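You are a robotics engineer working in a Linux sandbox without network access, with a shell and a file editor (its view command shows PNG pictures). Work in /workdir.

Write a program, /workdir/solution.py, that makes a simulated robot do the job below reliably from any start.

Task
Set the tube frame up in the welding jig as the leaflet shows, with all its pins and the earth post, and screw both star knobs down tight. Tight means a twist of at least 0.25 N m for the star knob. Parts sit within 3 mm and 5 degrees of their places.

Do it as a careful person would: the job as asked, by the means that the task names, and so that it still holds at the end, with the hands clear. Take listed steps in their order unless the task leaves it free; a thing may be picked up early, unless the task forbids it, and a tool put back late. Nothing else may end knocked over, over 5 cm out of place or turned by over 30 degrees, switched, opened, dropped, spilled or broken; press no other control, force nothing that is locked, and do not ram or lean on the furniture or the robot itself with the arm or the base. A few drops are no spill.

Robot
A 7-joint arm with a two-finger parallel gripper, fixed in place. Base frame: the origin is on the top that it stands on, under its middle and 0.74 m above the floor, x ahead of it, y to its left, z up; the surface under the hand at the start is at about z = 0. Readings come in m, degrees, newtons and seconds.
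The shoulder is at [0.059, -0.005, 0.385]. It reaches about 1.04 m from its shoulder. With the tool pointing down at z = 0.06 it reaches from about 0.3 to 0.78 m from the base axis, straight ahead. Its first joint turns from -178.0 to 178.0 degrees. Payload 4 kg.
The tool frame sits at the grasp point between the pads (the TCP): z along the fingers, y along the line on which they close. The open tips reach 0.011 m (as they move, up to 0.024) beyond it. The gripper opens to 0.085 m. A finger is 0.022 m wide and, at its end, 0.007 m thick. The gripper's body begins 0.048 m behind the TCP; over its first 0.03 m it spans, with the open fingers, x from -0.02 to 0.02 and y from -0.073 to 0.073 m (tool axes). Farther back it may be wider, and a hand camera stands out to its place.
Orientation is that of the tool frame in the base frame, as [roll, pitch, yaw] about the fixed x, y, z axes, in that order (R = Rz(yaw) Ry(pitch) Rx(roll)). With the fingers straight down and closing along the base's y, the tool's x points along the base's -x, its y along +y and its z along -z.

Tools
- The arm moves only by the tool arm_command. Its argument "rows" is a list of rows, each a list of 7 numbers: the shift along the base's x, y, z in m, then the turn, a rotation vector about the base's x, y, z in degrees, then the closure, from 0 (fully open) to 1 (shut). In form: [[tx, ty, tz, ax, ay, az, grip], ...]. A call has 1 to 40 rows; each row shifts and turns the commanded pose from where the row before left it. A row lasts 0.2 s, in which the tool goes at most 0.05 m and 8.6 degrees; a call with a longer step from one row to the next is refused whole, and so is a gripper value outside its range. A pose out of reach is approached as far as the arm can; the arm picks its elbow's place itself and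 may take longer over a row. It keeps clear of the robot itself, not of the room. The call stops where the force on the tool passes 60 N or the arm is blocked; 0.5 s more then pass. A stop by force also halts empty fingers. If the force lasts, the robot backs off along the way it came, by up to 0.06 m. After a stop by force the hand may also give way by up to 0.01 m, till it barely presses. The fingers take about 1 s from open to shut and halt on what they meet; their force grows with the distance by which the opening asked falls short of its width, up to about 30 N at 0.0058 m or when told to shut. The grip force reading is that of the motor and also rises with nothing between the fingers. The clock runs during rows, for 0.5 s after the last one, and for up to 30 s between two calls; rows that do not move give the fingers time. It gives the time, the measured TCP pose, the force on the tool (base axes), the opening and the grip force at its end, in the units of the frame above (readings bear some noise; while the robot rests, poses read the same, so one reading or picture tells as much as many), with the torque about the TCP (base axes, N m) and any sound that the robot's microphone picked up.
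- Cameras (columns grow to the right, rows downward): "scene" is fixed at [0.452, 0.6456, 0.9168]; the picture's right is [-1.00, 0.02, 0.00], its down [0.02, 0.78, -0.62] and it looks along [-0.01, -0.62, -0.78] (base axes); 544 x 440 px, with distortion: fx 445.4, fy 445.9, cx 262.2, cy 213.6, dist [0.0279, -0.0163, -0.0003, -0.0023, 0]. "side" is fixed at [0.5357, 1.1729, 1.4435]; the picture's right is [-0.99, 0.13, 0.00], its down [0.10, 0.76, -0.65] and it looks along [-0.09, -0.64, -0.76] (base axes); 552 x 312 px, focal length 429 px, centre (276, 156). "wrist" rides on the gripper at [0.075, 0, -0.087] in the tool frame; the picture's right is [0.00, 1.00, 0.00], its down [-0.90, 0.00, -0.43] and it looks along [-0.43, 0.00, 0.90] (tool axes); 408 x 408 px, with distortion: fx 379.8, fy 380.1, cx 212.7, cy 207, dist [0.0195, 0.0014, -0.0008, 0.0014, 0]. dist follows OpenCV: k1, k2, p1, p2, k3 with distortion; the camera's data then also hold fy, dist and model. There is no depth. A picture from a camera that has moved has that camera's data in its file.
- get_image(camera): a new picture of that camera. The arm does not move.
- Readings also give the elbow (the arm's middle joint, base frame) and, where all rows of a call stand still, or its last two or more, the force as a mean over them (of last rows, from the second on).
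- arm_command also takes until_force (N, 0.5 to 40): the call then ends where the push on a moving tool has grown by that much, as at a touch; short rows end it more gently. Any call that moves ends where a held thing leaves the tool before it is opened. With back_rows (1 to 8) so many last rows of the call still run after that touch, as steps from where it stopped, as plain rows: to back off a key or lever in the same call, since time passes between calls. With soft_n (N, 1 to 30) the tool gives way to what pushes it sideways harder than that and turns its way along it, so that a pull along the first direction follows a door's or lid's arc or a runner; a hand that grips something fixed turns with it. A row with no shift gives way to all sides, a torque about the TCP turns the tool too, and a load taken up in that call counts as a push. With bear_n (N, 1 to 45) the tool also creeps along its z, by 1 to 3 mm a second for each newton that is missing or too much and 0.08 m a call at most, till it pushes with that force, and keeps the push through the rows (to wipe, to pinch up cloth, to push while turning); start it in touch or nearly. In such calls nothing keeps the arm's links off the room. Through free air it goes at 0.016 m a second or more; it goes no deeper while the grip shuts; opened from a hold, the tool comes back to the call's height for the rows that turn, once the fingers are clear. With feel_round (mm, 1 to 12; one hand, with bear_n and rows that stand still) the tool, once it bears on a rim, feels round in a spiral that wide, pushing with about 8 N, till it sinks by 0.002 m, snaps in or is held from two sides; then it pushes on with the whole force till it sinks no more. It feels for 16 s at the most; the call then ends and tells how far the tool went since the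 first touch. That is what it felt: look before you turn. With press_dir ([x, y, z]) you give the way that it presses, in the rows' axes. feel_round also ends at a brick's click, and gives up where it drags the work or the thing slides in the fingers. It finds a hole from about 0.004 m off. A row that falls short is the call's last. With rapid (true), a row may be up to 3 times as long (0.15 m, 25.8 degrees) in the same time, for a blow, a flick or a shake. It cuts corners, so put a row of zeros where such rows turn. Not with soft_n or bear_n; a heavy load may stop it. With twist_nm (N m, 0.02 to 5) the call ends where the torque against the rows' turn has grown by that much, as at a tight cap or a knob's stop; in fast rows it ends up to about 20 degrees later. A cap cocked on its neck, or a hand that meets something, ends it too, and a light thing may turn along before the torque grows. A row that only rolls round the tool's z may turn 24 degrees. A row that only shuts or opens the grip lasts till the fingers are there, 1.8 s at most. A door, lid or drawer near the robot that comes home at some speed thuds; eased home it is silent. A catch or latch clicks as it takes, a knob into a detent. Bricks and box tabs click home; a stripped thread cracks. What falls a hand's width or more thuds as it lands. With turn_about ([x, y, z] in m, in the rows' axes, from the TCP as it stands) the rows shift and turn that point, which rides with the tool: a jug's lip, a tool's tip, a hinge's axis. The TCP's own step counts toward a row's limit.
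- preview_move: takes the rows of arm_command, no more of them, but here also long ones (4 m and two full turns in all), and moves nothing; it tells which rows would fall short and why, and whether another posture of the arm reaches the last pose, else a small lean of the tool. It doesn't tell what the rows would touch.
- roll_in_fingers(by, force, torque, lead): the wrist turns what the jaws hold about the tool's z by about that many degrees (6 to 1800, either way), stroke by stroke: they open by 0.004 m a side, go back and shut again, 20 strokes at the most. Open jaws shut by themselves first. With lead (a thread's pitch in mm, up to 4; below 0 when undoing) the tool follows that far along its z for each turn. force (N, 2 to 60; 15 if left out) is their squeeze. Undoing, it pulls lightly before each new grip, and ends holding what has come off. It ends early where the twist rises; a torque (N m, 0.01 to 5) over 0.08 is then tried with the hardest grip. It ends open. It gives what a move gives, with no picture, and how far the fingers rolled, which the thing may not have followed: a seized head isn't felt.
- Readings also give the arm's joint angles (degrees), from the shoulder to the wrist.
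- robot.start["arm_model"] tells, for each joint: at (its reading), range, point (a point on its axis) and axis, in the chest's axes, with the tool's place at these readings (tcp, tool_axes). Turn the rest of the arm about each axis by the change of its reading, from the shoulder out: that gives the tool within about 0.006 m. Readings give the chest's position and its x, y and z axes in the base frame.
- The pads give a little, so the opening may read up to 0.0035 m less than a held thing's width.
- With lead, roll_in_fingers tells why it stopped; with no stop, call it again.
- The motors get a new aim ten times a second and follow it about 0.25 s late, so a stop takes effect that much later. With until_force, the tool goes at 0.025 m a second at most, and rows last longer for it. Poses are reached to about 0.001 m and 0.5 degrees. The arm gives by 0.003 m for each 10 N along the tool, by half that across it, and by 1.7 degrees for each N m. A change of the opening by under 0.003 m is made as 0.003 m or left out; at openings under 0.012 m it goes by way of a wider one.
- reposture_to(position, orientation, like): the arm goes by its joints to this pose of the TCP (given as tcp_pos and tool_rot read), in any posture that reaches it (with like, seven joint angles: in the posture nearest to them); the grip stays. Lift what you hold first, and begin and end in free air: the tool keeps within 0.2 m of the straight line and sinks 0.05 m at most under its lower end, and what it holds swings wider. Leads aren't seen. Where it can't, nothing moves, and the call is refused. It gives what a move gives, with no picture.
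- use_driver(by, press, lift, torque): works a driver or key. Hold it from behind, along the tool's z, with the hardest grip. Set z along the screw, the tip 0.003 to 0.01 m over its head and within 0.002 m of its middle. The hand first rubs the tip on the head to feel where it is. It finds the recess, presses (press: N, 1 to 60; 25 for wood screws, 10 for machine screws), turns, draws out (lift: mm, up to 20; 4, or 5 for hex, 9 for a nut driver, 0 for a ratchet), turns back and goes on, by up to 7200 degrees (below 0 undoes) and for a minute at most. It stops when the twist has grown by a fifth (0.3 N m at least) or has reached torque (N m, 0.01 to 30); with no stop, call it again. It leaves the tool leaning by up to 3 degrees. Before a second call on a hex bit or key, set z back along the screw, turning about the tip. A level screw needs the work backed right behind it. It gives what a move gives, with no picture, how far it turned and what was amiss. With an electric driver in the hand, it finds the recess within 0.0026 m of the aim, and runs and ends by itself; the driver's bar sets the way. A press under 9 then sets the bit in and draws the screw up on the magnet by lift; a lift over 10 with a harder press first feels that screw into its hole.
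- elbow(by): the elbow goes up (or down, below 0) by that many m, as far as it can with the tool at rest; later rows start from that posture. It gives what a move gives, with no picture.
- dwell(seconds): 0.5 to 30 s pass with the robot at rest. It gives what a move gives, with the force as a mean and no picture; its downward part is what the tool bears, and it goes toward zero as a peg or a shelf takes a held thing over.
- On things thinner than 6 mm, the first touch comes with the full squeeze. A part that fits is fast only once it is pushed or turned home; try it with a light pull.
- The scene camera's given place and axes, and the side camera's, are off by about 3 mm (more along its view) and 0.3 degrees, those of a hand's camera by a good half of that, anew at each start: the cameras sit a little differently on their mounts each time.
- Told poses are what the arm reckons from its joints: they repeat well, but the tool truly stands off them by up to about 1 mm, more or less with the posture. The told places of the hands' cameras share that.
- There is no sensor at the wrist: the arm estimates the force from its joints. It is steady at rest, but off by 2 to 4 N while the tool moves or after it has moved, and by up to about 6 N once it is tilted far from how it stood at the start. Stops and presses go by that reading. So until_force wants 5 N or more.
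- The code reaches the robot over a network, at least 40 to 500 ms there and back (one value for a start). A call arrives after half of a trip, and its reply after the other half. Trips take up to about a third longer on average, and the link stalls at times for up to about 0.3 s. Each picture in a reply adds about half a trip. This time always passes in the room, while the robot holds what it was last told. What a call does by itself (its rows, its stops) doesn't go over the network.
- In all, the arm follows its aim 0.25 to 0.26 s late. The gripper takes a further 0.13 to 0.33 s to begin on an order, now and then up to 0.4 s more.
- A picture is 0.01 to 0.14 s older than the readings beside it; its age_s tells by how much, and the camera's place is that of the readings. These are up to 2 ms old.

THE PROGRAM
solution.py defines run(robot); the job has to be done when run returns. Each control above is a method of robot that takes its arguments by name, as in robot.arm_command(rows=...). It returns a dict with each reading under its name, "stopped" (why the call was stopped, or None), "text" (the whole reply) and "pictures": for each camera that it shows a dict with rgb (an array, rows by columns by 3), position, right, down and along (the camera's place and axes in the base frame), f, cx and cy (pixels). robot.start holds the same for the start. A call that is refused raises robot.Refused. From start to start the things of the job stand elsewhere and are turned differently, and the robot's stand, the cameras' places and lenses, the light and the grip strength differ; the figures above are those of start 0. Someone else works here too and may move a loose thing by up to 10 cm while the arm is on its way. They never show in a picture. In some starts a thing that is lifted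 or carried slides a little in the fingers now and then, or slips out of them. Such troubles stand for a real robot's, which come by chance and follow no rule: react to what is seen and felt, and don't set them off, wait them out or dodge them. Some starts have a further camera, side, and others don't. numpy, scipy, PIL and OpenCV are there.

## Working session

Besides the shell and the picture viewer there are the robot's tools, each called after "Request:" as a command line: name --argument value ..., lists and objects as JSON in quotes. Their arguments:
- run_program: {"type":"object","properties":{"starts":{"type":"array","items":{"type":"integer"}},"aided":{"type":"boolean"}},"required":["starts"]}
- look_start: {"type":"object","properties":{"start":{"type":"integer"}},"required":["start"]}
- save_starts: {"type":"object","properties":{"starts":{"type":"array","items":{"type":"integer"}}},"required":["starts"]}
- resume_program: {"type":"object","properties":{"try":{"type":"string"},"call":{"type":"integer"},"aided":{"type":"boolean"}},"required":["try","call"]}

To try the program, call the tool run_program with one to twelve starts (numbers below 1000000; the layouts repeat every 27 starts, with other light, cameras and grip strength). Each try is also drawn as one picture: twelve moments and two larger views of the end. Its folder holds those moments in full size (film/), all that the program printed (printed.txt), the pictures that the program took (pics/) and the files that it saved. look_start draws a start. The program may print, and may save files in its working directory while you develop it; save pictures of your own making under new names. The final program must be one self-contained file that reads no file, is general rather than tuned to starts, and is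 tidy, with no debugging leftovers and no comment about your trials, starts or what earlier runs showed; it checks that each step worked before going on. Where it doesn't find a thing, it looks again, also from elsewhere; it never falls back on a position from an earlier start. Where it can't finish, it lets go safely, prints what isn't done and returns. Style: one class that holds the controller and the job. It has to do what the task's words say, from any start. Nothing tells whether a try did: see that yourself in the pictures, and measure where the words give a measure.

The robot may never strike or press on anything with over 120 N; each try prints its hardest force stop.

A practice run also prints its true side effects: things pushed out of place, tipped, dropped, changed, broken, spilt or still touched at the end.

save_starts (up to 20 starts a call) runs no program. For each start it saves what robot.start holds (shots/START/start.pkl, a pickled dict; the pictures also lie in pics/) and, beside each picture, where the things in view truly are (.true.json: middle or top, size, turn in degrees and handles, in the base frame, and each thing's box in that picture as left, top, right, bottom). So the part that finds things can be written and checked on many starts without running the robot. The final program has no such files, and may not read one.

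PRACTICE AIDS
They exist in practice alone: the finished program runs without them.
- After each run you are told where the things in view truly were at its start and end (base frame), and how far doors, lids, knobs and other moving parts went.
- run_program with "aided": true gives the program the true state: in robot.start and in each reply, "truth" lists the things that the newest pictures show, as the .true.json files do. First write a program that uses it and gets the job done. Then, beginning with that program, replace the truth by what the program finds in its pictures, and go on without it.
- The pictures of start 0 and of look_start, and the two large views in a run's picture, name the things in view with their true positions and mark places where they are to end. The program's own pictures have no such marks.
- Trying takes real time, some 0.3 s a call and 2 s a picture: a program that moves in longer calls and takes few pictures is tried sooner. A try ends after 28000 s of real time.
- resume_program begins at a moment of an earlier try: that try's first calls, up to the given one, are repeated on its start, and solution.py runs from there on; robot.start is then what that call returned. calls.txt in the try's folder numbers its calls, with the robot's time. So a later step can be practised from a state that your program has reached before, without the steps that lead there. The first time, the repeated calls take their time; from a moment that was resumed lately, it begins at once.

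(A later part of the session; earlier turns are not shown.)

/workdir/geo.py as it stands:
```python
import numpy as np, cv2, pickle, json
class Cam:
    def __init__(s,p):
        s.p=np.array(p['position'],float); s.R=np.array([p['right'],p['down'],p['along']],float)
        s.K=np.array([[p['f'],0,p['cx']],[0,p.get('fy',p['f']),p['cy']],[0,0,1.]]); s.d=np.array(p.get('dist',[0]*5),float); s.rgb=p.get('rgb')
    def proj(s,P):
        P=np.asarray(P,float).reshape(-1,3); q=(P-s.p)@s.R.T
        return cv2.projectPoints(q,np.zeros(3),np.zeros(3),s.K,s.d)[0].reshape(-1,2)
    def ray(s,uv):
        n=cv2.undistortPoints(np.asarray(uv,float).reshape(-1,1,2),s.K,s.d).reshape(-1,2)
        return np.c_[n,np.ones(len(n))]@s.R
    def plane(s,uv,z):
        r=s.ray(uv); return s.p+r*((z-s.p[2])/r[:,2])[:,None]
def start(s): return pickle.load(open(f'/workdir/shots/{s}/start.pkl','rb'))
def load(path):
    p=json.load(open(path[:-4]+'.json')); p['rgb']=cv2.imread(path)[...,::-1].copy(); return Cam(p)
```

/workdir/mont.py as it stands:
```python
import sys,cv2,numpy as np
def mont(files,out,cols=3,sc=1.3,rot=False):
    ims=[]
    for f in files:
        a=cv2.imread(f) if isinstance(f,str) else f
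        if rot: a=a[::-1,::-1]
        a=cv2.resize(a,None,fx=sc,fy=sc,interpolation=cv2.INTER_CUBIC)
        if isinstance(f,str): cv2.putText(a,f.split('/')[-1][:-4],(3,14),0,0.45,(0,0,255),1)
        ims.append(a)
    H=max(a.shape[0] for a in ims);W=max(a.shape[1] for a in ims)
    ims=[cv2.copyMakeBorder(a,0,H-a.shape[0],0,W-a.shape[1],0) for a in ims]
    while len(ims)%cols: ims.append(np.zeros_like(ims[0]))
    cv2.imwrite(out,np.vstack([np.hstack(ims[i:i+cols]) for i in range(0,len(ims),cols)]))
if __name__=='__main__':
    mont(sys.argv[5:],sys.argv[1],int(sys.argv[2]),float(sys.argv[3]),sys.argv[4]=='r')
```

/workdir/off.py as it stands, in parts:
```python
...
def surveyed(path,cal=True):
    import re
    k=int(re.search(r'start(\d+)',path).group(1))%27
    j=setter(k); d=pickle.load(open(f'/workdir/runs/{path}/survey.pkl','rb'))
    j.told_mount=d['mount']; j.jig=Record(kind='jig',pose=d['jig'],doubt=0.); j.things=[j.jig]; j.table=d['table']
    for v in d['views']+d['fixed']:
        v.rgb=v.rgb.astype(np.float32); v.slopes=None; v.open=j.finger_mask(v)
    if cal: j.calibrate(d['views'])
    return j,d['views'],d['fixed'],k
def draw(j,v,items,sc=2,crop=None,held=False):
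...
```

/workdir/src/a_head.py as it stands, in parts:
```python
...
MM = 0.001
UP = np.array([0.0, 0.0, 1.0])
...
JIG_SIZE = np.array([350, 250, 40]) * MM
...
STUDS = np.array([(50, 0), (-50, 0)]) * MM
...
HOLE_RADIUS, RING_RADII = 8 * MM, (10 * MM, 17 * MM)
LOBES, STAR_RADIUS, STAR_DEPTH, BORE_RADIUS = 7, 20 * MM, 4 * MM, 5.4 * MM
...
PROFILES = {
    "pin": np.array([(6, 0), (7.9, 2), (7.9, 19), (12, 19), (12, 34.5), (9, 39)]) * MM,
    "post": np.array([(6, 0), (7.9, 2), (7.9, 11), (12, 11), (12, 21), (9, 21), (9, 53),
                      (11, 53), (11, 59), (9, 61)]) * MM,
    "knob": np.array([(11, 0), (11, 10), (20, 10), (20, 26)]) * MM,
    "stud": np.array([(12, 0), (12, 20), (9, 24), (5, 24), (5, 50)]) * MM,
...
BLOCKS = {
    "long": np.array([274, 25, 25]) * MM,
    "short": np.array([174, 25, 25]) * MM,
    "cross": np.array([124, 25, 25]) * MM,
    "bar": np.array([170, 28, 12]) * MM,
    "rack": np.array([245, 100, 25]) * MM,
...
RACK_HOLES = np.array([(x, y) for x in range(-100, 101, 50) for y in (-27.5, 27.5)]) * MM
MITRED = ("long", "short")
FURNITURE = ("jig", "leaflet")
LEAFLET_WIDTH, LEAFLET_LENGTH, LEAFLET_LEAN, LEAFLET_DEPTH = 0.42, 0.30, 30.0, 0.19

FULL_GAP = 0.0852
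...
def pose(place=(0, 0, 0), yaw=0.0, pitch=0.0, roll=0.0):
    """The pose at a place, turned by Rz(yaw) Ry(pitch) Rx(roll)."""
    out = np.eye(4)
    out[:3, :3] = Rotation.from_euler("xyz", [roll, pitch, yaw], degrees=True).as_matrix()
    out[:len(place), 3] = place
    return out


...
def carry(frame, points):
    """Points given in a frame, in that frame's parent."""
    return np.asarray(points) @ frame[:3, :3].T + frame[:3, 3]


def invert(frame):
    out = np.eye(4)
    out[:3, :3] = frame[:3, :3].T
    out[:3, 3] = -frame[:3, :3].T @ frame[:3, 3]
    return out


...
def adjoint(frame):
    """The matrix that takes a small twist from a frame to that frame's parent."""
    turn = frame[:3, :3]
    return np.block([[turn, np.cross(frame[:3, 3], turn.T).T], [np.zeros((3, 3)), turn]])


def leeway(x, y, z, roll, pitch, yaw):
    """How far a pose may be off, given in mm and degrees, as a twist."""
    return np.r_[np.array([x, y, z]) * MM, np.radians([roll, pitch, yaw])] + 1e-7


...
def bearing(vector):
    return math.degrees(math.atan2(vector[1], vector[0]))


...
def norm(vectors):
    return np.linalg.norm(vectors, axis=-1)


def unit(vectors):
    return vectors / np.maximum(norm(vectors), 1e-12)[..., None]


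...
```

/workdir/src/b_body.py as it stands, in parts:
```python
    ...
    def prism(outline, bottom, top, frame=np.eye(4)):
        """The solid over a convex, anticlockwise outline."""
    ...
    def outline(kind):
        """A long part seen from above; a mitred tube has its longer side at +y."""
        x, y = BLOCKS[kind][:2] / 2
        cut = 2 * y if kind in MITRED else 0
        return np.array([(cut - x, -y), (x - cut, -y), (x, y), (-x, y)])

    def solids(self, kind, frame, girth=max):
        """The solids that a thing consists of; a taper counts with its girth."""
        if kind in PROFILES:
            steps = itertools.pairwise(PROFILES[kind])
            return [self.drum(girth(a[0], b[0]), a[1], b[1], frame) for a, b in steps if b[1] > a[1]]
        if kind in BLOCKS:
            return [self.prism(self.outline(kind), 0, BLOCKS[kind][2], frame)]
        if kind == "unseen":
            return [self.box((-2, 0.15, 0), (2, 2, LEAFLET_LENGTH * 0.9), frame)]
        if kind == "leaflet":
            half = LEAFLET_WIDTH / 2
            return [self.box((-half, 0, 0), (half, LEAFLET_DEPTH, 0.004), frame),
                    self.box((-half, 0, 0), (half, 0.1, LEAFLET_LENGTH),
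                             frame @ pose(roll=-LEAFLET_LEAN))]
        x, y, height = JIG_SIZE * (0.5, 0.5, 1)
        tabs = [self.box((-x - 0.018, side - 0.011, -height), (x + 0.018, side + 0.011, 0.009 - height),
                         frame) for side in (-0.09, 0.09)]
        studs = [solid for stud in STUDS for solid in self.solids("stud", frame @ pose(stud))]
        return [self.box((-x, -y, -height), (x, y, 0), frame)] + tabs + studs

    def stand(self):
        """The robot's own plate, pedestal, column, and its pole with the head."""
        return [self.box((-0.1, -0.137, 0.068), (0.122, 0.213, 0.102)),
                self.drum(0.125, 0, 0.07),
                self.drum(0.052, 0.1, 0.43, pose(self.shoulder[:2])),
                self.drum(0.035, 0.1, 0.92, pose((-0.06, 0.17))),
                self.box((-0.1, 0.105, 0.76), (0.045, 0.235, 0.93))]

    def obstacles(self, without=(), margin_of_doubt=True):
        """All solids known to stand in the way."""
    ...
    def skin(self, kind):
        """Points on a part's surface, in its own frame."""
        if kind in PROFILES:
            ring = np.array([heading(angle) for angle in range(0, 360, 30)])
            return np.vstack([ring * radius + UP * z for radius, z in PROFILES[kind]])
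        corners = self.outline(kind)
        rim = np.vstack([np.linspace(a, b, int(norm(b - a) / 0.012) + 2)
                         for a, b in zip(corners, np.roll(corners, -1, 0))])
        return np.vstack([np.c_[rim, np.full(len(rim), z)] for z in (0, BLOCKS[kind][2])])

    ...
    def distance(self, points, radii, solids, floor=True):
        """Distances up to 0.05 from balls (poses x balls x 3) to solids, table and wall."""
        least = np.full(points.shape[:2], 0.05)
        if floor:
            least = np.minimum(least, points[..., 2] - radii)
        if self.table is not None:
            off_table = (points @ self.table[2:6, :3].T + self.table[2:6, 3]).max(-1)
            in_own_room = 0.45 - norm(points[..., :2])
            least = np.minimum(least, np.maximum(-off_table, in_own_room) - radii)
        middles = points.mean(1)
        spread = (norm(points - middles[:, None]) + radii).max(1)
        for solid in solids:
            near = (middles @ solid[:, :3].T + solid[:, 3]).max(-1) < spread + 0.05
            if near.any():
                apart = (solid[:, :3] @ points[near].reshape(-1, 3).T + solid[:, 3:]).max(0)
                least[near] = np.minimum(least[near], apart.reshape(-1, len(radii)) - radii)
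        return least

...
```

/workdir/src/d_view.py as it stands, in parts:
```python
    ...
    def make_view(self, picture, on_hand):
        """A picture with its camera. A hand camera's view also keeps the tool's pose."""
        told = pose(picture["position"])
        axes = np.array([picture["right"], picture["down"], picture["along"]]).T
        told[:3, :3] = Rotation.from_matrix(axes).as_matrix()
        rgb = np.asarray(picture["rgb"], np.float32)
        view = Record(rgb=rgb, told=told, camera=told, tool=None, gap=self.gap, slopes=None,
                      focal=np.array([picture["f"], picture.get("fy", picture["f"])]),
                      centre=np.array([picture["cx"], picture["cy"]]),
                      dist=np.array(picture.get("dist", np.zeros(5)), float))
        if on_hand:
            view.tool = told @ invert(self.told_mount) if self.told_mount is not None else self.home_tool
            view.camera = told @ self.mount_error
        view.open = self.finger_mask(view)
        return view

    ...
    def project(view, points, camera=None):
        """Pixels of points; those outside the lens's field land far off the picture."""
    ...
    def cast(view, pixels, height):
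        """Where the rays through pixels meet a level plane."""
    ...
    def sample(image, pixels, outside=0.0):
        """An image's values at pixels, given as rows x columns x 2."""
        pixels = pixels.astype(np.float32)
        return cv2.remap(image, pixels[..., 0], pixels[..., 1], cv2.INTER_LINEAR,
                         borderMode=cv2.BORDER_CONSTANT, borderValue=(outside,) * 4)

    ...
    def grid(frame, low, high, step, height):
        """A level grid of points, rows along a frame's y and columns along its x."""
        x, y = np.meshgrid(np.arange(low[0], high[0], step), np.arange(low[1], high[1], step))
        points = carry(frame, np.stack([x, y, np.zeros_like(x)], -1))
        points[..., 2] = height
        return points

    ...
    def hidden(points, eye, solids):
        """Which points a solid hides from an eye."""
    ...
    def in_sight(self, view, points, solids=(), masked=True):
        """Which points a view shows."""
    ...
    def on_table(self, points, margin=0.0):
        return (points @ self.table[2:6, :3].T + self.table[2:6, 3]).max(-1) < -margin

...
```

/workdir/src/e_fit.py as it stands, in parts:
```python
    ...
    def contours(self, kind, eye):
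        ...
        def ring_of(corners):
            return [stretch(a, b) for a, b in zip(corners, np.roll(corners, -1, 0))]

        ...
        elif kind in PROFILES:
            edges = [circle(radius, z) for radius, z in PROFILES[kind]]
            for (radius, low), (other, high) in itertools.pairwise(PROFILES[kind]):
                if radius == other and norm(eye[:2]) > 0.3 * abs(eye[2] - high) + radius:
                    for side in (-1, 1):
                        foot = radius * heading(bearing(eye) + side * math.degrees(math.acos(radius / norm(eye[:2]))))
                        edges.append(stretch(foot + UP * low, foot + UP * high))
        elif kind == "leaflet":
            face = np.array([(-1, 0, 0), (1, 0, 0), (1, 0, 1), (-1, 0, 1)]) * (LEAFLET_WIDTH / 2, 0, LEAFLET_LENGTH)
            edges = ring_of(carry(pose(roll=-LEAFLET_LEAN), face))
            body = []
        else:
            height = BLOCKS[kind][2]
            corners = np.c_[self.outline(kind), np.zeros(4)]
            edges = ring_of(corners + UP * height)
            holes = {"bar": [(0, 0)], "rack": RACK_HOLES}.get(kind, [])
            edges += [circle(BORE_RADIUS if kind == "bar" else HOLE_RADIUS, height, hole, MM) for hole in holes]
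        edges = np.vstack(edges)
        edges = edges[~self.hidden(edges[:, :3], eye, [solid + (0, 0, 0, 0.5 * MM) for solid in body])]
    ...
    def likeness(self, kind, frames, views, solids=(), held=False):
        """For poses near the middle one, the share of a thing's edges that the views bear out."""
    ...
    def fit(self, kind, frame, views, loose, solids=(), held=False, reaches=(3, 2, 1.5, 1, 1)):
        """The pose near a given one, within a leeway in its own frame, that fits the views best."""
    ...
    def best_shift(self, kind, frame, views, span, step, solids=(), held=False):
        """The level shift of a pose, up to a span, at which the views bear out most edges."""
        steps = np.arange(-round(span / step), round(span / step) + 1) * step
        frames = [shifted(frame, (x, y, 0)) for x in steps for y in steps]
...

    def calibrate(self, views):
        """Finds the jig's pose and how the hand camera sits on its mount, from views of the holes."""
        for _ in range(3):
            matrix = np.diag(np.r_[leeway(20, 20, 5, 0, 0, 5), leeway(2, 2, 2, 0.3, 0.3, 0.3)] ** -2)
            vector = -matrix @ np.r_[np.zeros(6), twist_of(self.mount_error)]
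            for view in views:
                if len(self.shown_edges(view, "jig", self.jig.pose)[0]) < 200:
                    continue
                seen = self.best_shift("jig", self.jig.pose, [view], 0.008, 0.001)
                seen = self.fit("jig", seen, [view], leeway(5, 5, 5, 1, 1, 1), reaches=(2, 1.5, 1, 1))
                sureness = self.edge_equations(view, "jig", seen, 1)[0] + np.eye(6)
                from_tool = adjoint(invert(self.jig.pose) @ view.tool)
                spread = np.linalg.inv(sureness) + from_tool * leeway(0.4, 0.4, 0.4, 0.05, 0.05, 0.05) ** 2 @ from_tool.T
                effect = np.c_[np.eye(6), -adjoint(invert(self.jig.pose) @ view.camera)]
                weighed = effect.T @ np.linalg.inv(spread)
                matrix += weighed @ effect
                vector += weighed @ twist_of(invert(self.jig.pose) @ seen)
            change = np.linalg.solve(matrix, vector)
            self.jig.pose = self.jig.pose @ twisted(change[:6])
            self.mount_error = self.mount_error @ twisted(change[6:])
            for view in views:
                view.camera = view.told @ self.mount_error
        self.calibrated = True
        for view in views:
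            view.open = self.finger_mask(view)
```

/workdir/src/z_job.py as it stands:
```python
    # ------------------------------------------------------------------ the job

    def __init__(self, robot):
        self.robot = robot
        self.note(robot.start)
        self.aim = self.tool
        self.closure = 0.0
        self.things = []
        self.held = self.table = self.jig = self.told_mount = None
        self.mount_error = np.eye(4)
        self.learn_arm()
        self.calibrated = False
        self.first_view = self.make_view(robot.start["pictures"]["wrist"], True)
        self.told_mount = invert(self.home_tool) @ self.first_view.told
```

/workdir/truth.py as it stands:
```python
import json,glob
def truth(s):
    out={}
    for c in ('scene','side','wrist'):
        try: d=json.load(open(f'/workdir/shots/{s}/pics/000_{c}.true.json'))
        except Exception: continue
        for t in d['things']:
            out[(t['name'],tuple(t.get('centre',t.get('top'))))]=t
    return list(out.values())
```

View /workdir/v/m.png

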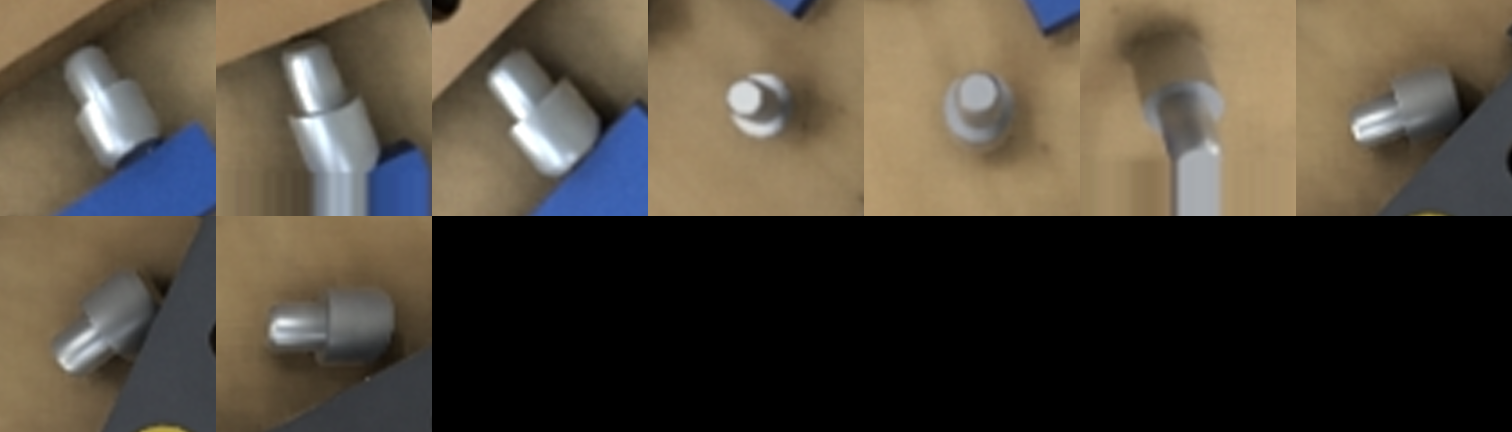

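```bash
cd /workdir && python3 - <<'EOF'
s=open('src/a_head.py').read()
s=s.replace('''LEAFLET_WIDTH, LEAFLET_LENGTH, LEAFLET_LEAN, LEAFLET_DEPTH = 0.42, 0.30, 30.0, 0.19
''','''PARTS = {"bar": 2, "post": 1, "long": 2, "short": 2, "cross": 2, "knob": 2, "pin": 8}

# The leaflet's easel from the side as (back, up), starting at its front edge, and its width.
EASEL = np.array([(0, 0), (190, 0), (190, 4), (153, 258), (149, 260), (0, 4)]) * MM
EASEL_WIDTH = 420 * MM

# The ways a round part rests: its pitch, and the height, half length and half width of what
# shows of it from above.
ATTITUDES = {
    "pin": {"upright": (0, 37, 10, 10), "lying": (90, 17, 19, 9), "inverted": (180, 21, 11, 11)},
    "post": {"upright": (0, 59, 10, 10), "lying": (90, 17, 30, 9), "inverted": (180, 50, 11, 11)},
    "knob": {"upright": (0, 25, 18, 18), "lying": (90, 30, 11, 17), "inverted": (180, 16, 18, 18)},
}
NEUTRAL, BLUE, COPPER, FOREIGN = range(4)
''')
open('src/a_head.py','w').write(s)
s=open('src/b_body.py').read()
s=s.replace("(2, 2, LEAFLET_LENGTH * 0.9)","(2, 2, 0.27)")
a=s.index('            half = LEAFLET_WIDTH / 2'); b=s.index('        x, y, height = JIG_SIZE')
s=s[:a]+'''            return [self.prism(EASEL, -EASEL_WIDTH / 2, EASEL_WIDTH / 2, frame @ pose(yaw=90, roll=90))]
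'''+s[b:]
s=s.replace("least = np.minimum(least, points[..., 2] - radii)","least = np.minimum(least, points[..., 2] - self.level - radii)")
open('src/b_body.py','w').write(s)
s=open('src/e_fit.py').read()
a=s.index('            face = np.array([(-1, 0, 0)'); b=s.index('            body = []')
s=s[:a]+'''            edges = ring_of(np.c_[np.array([-1, 1, 1, -1]) * EASEL_WIDTH / 2, EASEL[[5, 5, 4, 4]]])
'''+s[b:]
s=s.replace("        self.calibrated = True\n","        self.level = self.jig.pose[2, 3] - JIG_SIZE[2]\n        self.calibrated = True\n")
open('src/e_fit.py','w').write(s)
s=open('src/d_view.py').read()
s=s.replace("slopes=None,","slopes=None, classes=None,")
open('src/d_view.py','w').write(s)
s=open('src/z_job.py').read()
s=s.replace("        self.closure = 0.0\n","        self.closure = self.level = 0.0\n")
open('src/z_job.py','w').write(s)
s=open('off.py').read()
s=s.replace("v.slopes=None;","v.slopes=v.classes=None;").replace("    if cal: j.calibrate(d['views'])","    if cal: j.calibrate(d['views']); j.learn_wood(d['views'])")
open('off.py','w').write(s)
EOF
cat > src/f_find.py <<'EOF'

    # ------------------------------------------------------------------ finding things

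    @staticmethod
    def tints(view):
        """For each pixel: log ratios of blue to red and of green to red, and the red itself."""
        red, green, blue = np.moveaxis(cv2.GaussianBlur(view.rgb, (0, 0), 0.6) + 8, -1, 0)
        return np.stack([np.log(blue / red), np.log(green / red), red], -1)

    def table_pixels(self, view, solids):
        """Which pixels of a view show the table's plane, with no finger or solid before it."""
        height, width = view.open.shape
        pixels = np.stack(np.meshgrid(np.arange(0.5, width, 2), np.arange(0.5, height, 2)), -1)
        points = self.cast(view, pixels, self.level + 0.001)
        bare = self.on_table(points) & ~self.hidden(points, view.camera[:3, 3], solids)
        bare = cv2.resize(bare.reshape(pixels.shape[:2]).astype(np.uint8), (width, height))
        return (cv2.erode(bare, np.ones((3, 3))) & view.open) > 0

    def learn_wood(self, views):
        solids = self.obstacles()
        tints = np.vstack([self.tints(view)[self.table_pixels(view, solids)] for view in views])
        self.wood = np.median(tints[tints[:, 0] < np.percentile(tints[:, 0], 80)], 0)

    def classify(self, view):
        """For each pixel, from 0 to 1: how far it is neutral, blue, copper, and anything but wood."""
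        if view.classes is None:
            cool, green, red = np.moveaxis(self.tints(view) - self.wood * (1, 1, 0), -1, 0)
            wood = (np.abs(cool) < 0.15) & (view.open > 0)
            shade = red / (np.median(red[wood]) if wood.mean() > 0.03 else self.wood[2])

            def ramp(values, zero, one):
                return ((values - zero) / (one - zero)).clip(0, 1)

            blue, copper = ramp(cool, 0.85, 1.15), ramp(-green, 0.2, 0.35)
            neutral = np.maximum(ramp(cool, 0.13, 0.33), ramp(shade, 0.4, 0.3)) * (1 - blue)
            view.classes = np.stack([neutral, blue, copper, np.max([neutral, blue, copper], 0)], -1)
            view.classes = view.classes.astype(np.float32)
        return view.classes

    def section(self, views, masks, points):
        """The views' evidence for each class at points in space, from -1 (against) to 1."""
        total, weights = 0, 0
        for view, mask in zip(views, masks):
            pixels, rays = self.project(view, points), view.camera[:3, 3] - points
            weight = self.sample(mask, pixels) * unit(rays)[..., 2] ** 8 * (0.4 / norm(rays)) ** 2
            total = total + weight[..., None] * (2 * self.sample(self.classify(view), pixels) - 1)
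            weights = weights + weight
        return (total / (weights[..., None] + 0.01)).astype(np.float32)

    def resting(self, kind, attitude):
        """A thing's pose in a level frame on the surface under its middle."""
        if kind not in ATTITUDES:
            return np.eye(4)
        pitch, (girth, height) = ATTITUDES[kind][attitude][0], PROFILES[kind].max(0)
        return pose((0, 0, girth if attitude == "lying" else height / 2), pitch=pitch) @ pose((0, 0, -height / 2))

    def template(self, kind, attitude, yaw, step):
        """Kernels for what shows of a thing from above and for the bare table round it."""
        if kind in ATTITUDES:
            half = np.array(ATTITUDES[kind][attitude][2:]) * MM
        else:
            half = BLOCKS[kind][:2] / 2 if kind in BLOCKS else np.array([EASEL_WIDTH, EASEL[1, 0]]) / 2
        cells = math.ceil((norm(half) + 6 * step) / step)
        points = np.stack(np.meshgrid(*[np.arange(-cells, cells + 1) * step] * 2), -1)
        x, y = np.moveaxis(points @ pose(yaw=yaw)[:2, :2], -1, 0)
        beside, beyond = np.abs(y) - half[1], np.abs(x) - half[0]
        if kind == "rack":
            beside = beyond = norm(np.stack([x, y], -1)[:, :, None] - RACK_HOLES).min(-1) - HOLE_RADIUS + step
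        elif kind in MITRED:
            beyond = (beyond + half[1] - y) / math.sqrt(2)
        elif half[0] == half[1]:
            beside = beyond = np.hypot(x, y) - half[0]
        outside = np.maximum(beside, beyond)
        band = (outside > 1.5 * step) & (outside < 5 * step)
        inside, ends = outside < 0, band & (beside < 0)
        rim = band / band.sum()
        if ends.any():
            rim = (rim + ends / ends.sum()) / 2
        return (inside / inside.sum()).astype(np.float32), rim.astype(np.float32)

    def sightings(self, kind, views, masks, centre, span, count):
        """Likely poses of a kind of thing on the table near a place, with scores, the best first."""
        step = 0.005 if kind == "leaflet" else 0.002
        colour = {"bar": BLUE, "post": COPPER, "rack": FOREIGN, "leaflet": FOREIGN}.get(kind, NEUTRAL)
        found = []
        for attitude in ATTITUDES.get(kind, ["upright"]):
            if kind in ATTITUDES:
                height, turns = ATTITUDES[kind][attitude][1] * MM, range(0, 180 if attitude == "lying" else 1, 15)
            else:
                height, turns = BLOCKS.get(kind, EASEL[0])[-1], range(0, 360 if kind in MITRED else 180, 3)
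            points = self.grid(centre, -np.array(span), span, step, self.level + height)
            evidence = self.section(views, masks, points)
            own, other = evidence[..., colour].copy(), evidence[..., FOREIGN if kind == "rack" else colour].copy()
            best, best_turn = np.full(own.shape, -9, np.float32), np.zeros(own.shape)
            for turn in turns:
                inside, rim = self.template(kind, attitude, turn, step)
                score = cv2.filter2D(own, -1, inside - rim if colour != FOREIGN or kind != "rack" else inside - rim,
                                     borderType=cv2.BORDER_CONSTANT) / 2
                best_turn[score > best] = turn
                best = np.maximum(best, score)
            peaks = (best == cv2.dilate(best, np.ones((11, 11)))) & (best > 0.3)
            for index in np.argsort(-best[peaks])[:count]:
                place = points[peaks][index] - UP * height
                base = pose(place, bearing(centre[:, 0]) + best_turn[peaks][index])
                found.append(self.settle(kind, attitude, base, views))
                found[-1].blob = best[peaks][index]
        return sorted(found, key=lambda sighting: -sighting.blob - sighting.edges)

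    def settle(self, kind, attitude, base, views):
        """Fits a thing that rests on a level frame to the views that show it."""
        solids = self.obstacles([thing for thing in self.things if thing.kind not in FURNITURE], False)
        turns = [0]
        if kind == "leaflet":
            away = (base[:3, 3] - self.jig.pose[:3, 3]) @ base[:3, 1] > 0
            base = base @ pose(yaw=0 if away else 180) @ pose((0, -EASEL[1, 0] / 2))
            solids = self.stand()
        elif attitude == "lying":
            turns = [0, 180]
        elif kind == "knob":
            turns = np.arange(4) * 90 / LOBES
        views = [view for view in views if self.in_sight(view, carry(base, self.skin(kind)), solids).any()]
        rest = self.resting(kind, attitude)
        loose = np.abs(adjoint(invert(rest))[:3, :3]) @ np.reshape(leeway(5, 5, 0, 0, 0, 8), (2, 3)).T
        span = 0.03 if kind == "leaflet" else 0.006
        best = None
        for turn in turns:
            frame = self.best_shift(kind, base @ pose(yaw=turn) @ rest, views, span, span / 5, solids)
            frame = self.fit(kind, frame, views, loose.T.ravel() + 1e-7, solids)
            edges = self.likeness(kind, frame, views, solids)[0]
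            if best is None or edges > best.edges:
                best = Record(kind=kind, attitude=attitude, pose=frame, edges=edges, doubt=0.002)
        return best
EOF
python3 - <<'EOF'
s=open('/workdir/src/b_body.py').read()
s=s.replace('''        corners = self.outline(kind)
        rim =''','''        if kind == "leaflet":
            return np.array([(x, *corner) for x in np.linspace(-0.5, 0.5, 9) * EASEL_WIDTH for corner in EASEL])
        corners = self.outline(kind)
        rim =''')
open('/workdir/src/b_body.py','w').write(s)
EOF
./build.sh survey
cat > t6.py <<'EOF'
from off import *
import time,sys
NM={'stop pin':'pin','clamp bar':'bar','long mitred tube':'long','short mitred tube':'short','cross tube':'cross'}
for p in sys.argv[1:]:
    j,V,F,k=surveyed(p); tr=truth(k); print(p)
    for kind in ['leaflet','rack']+list(PARTS):
        t=time.time()
        if kind in('leaflet','rack'): masks=[j.table_pixels(v,j.obstacles()).astype(np.float32) for v in V]
        S=j.sightings(kind,V,masks,j.jig.pose,(0.68,0.5),PARTS.get(kind,1)+2)
        out=[]
        for s in S[:PARTS.get(kind,1)+3]:
            c=(s.pose@invert(j.resting(kind,s.attitude)))[:2,3]
            d=[norm(c-np.array(th['centre'][:2]))*1000 for th in tr if NM.get(th['name'])==kind]
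            out.append('%s %.2f %.2f %s'%(s.attitude[0],s.blob,s.edges,'d%.1f'%min(d) if d else np.round(carry(invert(j.jig.pose),[*c,0])[:2]*1000).astype(int)))
        print('  ',kind,'%.1fs'%(time.time()-t),' | '.join(out))
        if kind=='leaflet': j.things.append(S[0])
EOF
python3 t6.py 008_start0 007_start6
```

```text
008_start0
   leaflet 1.5s u 0.92 0.59 [ 29 204] | u 0.54 0.33 [ -9 204] | u 0.41 0.20 [-17 -21]
   rack 3.6s u 0.93 0.84 [-385   40] | u 0.79 0.60 [-385   90] | u 0.74 0.62 [-385  -10]
   bar 1.7s u 0.91 0.77 d1.2 | u 0.87 0.80 d1.1
   post 2.3s u 0.59 0.47 [-486   70] | i 0.53 0.44 [-487   70] | l 0.36 0.33 [-166  101] | l 0.35 0.09 [-492 -344]
   long 1.8s u 0.91 0.77 d0.5 | u 0.85 0.69 d0.9 | u 0.59 0.30 d196.4 | u 0.59 0.29 d176.1
   short 2.4s u 0.92 0.75 d0.3 | u 0.96 0.70 d0.1 | u 0.66 0.71 d122.8 | u 0.81 0.54 d188.5
   cross 1.3s u 0.85 0.75 d0.8 | u 0.82 0.74 d0.5 | u 0.65 0.56 d208.6 | u 0.64 0.52 d131.5
   knob 2.9s u 0.91 0.70 [-504  -47] | u 0.89 0.65 [-458  235] | i 0.89 0.59 [-505  -45] | i 0.90 0.52 [-459  237] | l 0.84 0.55 [370  -8]
   pin 3.7s u 0.98 0.58 d0.3 | u 0.98 0.55 d1.2 | u 0.98 0.55 d0.9 | u 0.96 0.56 d1.2 | u 0.97 0.53 d0.6 | u 0.96 0.51 d0.1 | u 0.96 0.50 d0.2 | i 0.93 0.52 d1.8 | i 0.94 0.51 d0.4 | u 0.75 0.58 d1.2 | i 0.84 0.48 d0.9
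007_start6
   leaflet 0.8s u 0.63 0.64 [-16 239] | u 0.57 0.47 [-12 239] | u 0.39 0.19 [-89 462]
   rack 2.3s u 0.95 0.77 [-386   38] | u 0.76 0.61 [-386  -12] | u 0.76 0.56 [-386   88]
   bar 1.5s u 0.91 0.74 d1.7 | u 0.91 0.74 d1.3 | u 0.36 0.20 d46.3 | u 0.34 0.19 d32.4
   post 2.4s u 0.89 0.43 [-291  155] | i 0.79 0.40 [-292  157] | l 0.33 0.37 [-166 -100] | l 0.37 0.31 [-166  102]
   long 1.5s u 0.47 0.45 d5.2 | u 0.45 0.33 d179.4 | u 0.39 0.39 d176.9 | u 0.37 0.26 d109.1
   short 2.1s u 0.76 0.49 d267.2 | u 0.39 0.31 d128.7 | u 0.41 0.28 d157.8 | u 0.38 0.27 d140.7
   cross 1.2s u 0.83 0.72 d0.7 | u 0.40 0.28 d211.5 | u 0.42 0.26 d287.5 | u 0.41 0.24 d686.9
   knob 3.2s u 0.91 0.63 [ -97 -216] | u 0.90 0.58 [-324 -107] | i 0.91 0.50 [ -97 -215] | i 0.90 0.46 [-323 -107] | l 0.77 0.53 [353 242]
   pin 3.7s u 0.98 0.52 d0.5 | i 0.92 0.55 d2.1 | u 0.95 0.49 d0.4 | i 0.95 0.48 d2.3 | u 0.97 0.47 d0.6 | u 0.95 0.49 d0.4 | u 0.94 0.47 d0.7 | u 0.93 0.44 d2.1 | u 0.94 0.42 d0.2 | i 0.82 0.39 d2.6 | i 0.79 0.42 d2.4
```

```bash
cd /workdir && cat >> off.py <<'EOF'
def pic(j,path,gap=0.0852):
    p=json.load(open(path[:-4]+'.json')); p['rgb']=cv2.imread(path)[...,::-1].copy(); j.gap=gap
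    return j.make_view(p,'wrist' in path)
EOF
cat > t7.py <<'EOF'
from off import *
from mont import mont
j,V,F,k=surveyed('008_start0')
C={n:pic(j,f'runs/006_start0/pics/{n:03d}_wrist.png') for n in (7,12,17,24,27,32,36,42)}
L=lambda x,y: pose((*carry(j.jig.pose,[x,y,0])[:2],j.level))
ims=[]
post=j.settle('post','upright',L(-.486,.07),[C[36],C[17],C[12]]); print(post.edges)
knob=j.settle('knob','upright',L(-.504,-.047),[C[36]]); print(knob.edges)
knob2=j.settle('knob','upright',L(-.458,.235),[C[12]]+V); print(knob2.edges)
pin=j.settle('pin','upright',pose((0.533,0.331,j.level)),[C[7],C[12],C[36]]); print(pin.edges)
rack=j.settle('rack','upright',L(-.385,.04)@pose(yaw=bearing(j.jig.pose[:,0])+90),[C[36]]); print(rack.edges)
ims=[draw(j,C[17],[('post',post.pose)],2.4,(post.pose[:3,3]+UP*.03,80)),draw(j,C[36],[('post',post.pose)],6,(post.pose[:3,3]+UP*.03,32)),
 draw(j,C[36],[('knob',knob.pose)],6,(knob.pose[:3,3]+UP*.02,32)),draw(j,C[12],[('knob',knob2.pose)],4,(knob2.pose[:3,3]+UP*.02,48)),
 draw(j,C[12],[('pin',pin.pose)],1.75,(pin.pose[:3,3]+UP*.02,110)),draw(j,C[36],[('pin',pin.pose)],6,(pin.pose[:3,3]+UP*.02,32)),
 draw(j,C[36],[('rack',rack.pose)],1.2,(rack.pose[:3,3]+UP*.02,160)),draw(j,C[24],[('stud',j.jig.pose@pose(s)) for s in STUDS],2.2,(carry(j.jig.pose,[-.02,0,.025]),88))]
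mont(ims,'v/m.png',4,1.0)
EOF
python3 t7.py
```

```text
0.32871007208243574
0.6442553732165399
0.6100362920964603
0.3794432022145985
0.7858747081963393
```

View /workdir/v/m.png

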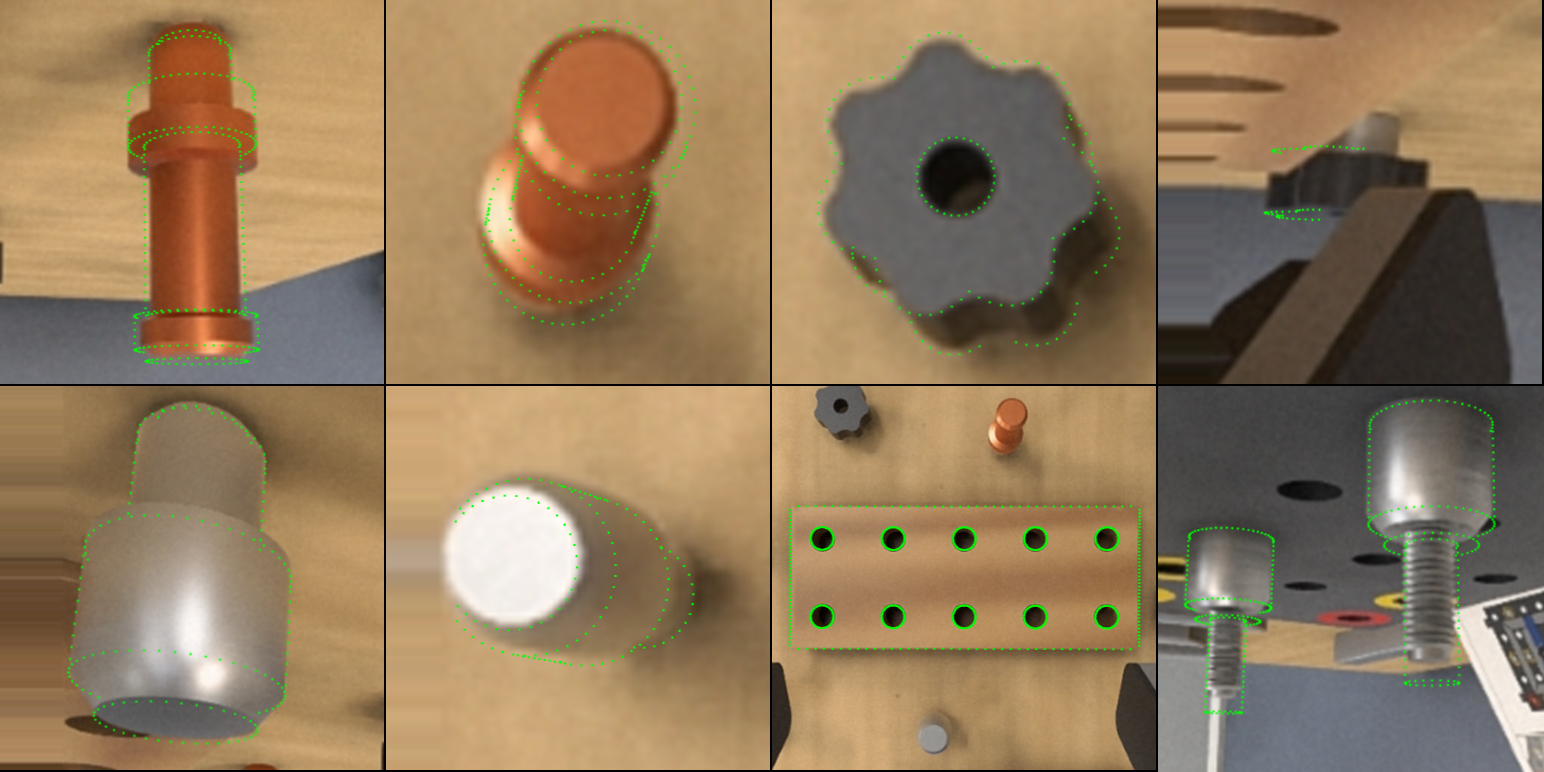

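```bash
cd /workdir && cat > t8.py <<'EOF'
from off import *
from mont import mont
import lib
from scipy.optimize import minimize
j,V,F,k=surveyed('008_start0')
C={n:pic(j,f'runs/006_start0/pics/{n:03d}_wrist.png') for n in (7,12,17,24,27,32,36,42)}
L=lambda x,y: pose((*carry(j.jig.pose,[x,y,0])[:2],j.level))
def tune(kind,make,x0,frames,views,names):
    x=np.array(x0,float); sol=j.obstacles() if kind!='stud' else ()
    for it in range(4):
        make(x)
        fr=[[j.fit(kind,f,[v],leeway(1.5,1.5,0.5,0,0,5 if kind=='knob' else 0),sol) for v in views] for f in frames]
        for i in range(len(x)):
            best=[]
            for d in np.arange(-1.2,1.21,0.1)*(2 if it==0 else 1):
                y=x.copy(); y[i]+=d; make(y)
                best.append((sum(j.likeness(kind,f,[v],sol)[0] for ff in fr for f,v in zip(ff,views)),y))
            x=max(best,key=lambda b:b[0])[1]
    make(x); print(kind,dict(zip(names.split(),x.round(1).tolist()))); return fr
def mk(kind,f):
    def m(x): lib.PROFILES[kind]=np.array(f(*x))*MM
    return m
ims=[]
m=mk('post',lambda a,b,c,rb,d,rc,e,rt,f:[(6.4,0),(7.9,1.5),(7.9,a),(c,a),(c,b),(rb,b),(rb,d),(rc,d),(rc,e),(rt,f)]); x0=[19,27,12,8,53,10,58.5,8.7,60]; m(x0)
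post=j.settle('post','upright',L(-.486,.07),[C[36],C[17],C[12]]); vs=[C[17],C[36],C[12]]
fr=tune('post',m,x0,[post.pose],vs,'z1 z2 rcol rbody z3 rcap z4 rtop H')
ims+=[draw(j,C[17],[('post',fr[0][0])],2.4,(post.pose[:3,3]+UP*.03,80)),draw(j,C[36],[('post',fr[0][1])],6,(post.pose[:3,3]+UP*.03,32))]
pin=j.settle('pin','upright',pose((0.533,0.331,j.level)),[C[7],C[12],C[36]]);pin2=j.settle('pin','upright',pose((0.541,0.132,j.level)),[C[32],C[36]])
m=mk('pin',lambda rs,a,rh,b,rt,H:[(6.4,0),(rs,1.5),(rs,a),(rh,a),(rh,b),(rt,H)])
fr=tune('pin',m,[7.9,19,12,35,9.4,39],[pin.pose,pin2.pose],[C[12],C[36],C[7],C[32]],'rs z1 rh z2 rt H')
ims+=[draw(j,C[12],[('pin',fr[0][0])],1.75,(pin.pose[:3,3]+UP*.02,110)),draw(j,C[32],[('pin',fr[1][3])],4.8,(pin2.pose[:3,3]+UP*.02,40))]
m=mk('stud',lambda r,a,rt,b,rs,H:[(r,0),(r,a),(rt,b),(rs,b),(rs,H-1),(rs-1,H)])
fr=tune('stud',m,[12,19,9,22.5,4.8,46],[j.jig.pose@pose(s) for s in STUDS],[C[24],C[27]]+[v for v in V if v.tag=='c'][1:3],'r z1 rt z2 rs H')
ims+=[draw(j,C[24],[('stud',f[0]) for f in fr],2.2,(carry(j.jig.pose,[-.02,0,.025]),88))]
knob=j.settle('knob','upright',L(-.504,-.047),[C[36]]);knob2=j.settle('knob','upright',L(-.458,.235),V)
def m(x): lib.STAR_RADIUS,lib.STAR_DEPTH,lib.BORE_RADIUS=x[:3]*MM; lib.PROFILES['knob']=np.array([(11,0),(11,x[3]),(20,x[3]),(20,x[4])])*MM
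fr=tune('knob',m,[19.3,4,5.2,10,25],[knob.pose,knob2.pose],[C[36],C[12],C[17]],'R depth bore z1 H')
ims+=[draw(j,C[36],[('knob',fr[0][0])],6,(knob.pose[:3,3]+UP*.02,32)),draw(j,C[12],[('knob',fr[0][1]),('knob',fr[1][1])],3,(np.array(j.cast(C[12],[(220,210)],0.02)[0]),64))]
mont(ims,'v/m.png',4,1.0)
EOF
time python3 t8.py
```

```text
post {'z1': 17.4, 'z2': 25.5, 'rcol': 11.8, 'rbody': 8.0, 'z3': 54.5, 'rcap': 9.7, 'z4': 58.7, 'rtop': 7.7, 'H': 60.4}
pin {'rs': 7.8, 'z1': 17.8, 'rh': 12.1, 'z2': 31.8, 'rt': 8.9, 'H': 38.8}
stud {'r': 11.9, 'z1': 18.2, 'rt': 9.1, 'z2': 22.1, 'rs': 4.6, 'H': 47.2}
knob {'R': 19.1, 'depth': 1.9, 'bore': 4.9, 'z1': 11.7, 'H': 25.2}
real	0m22.652s
user	0m23.367s
sys	0m0.288s
```

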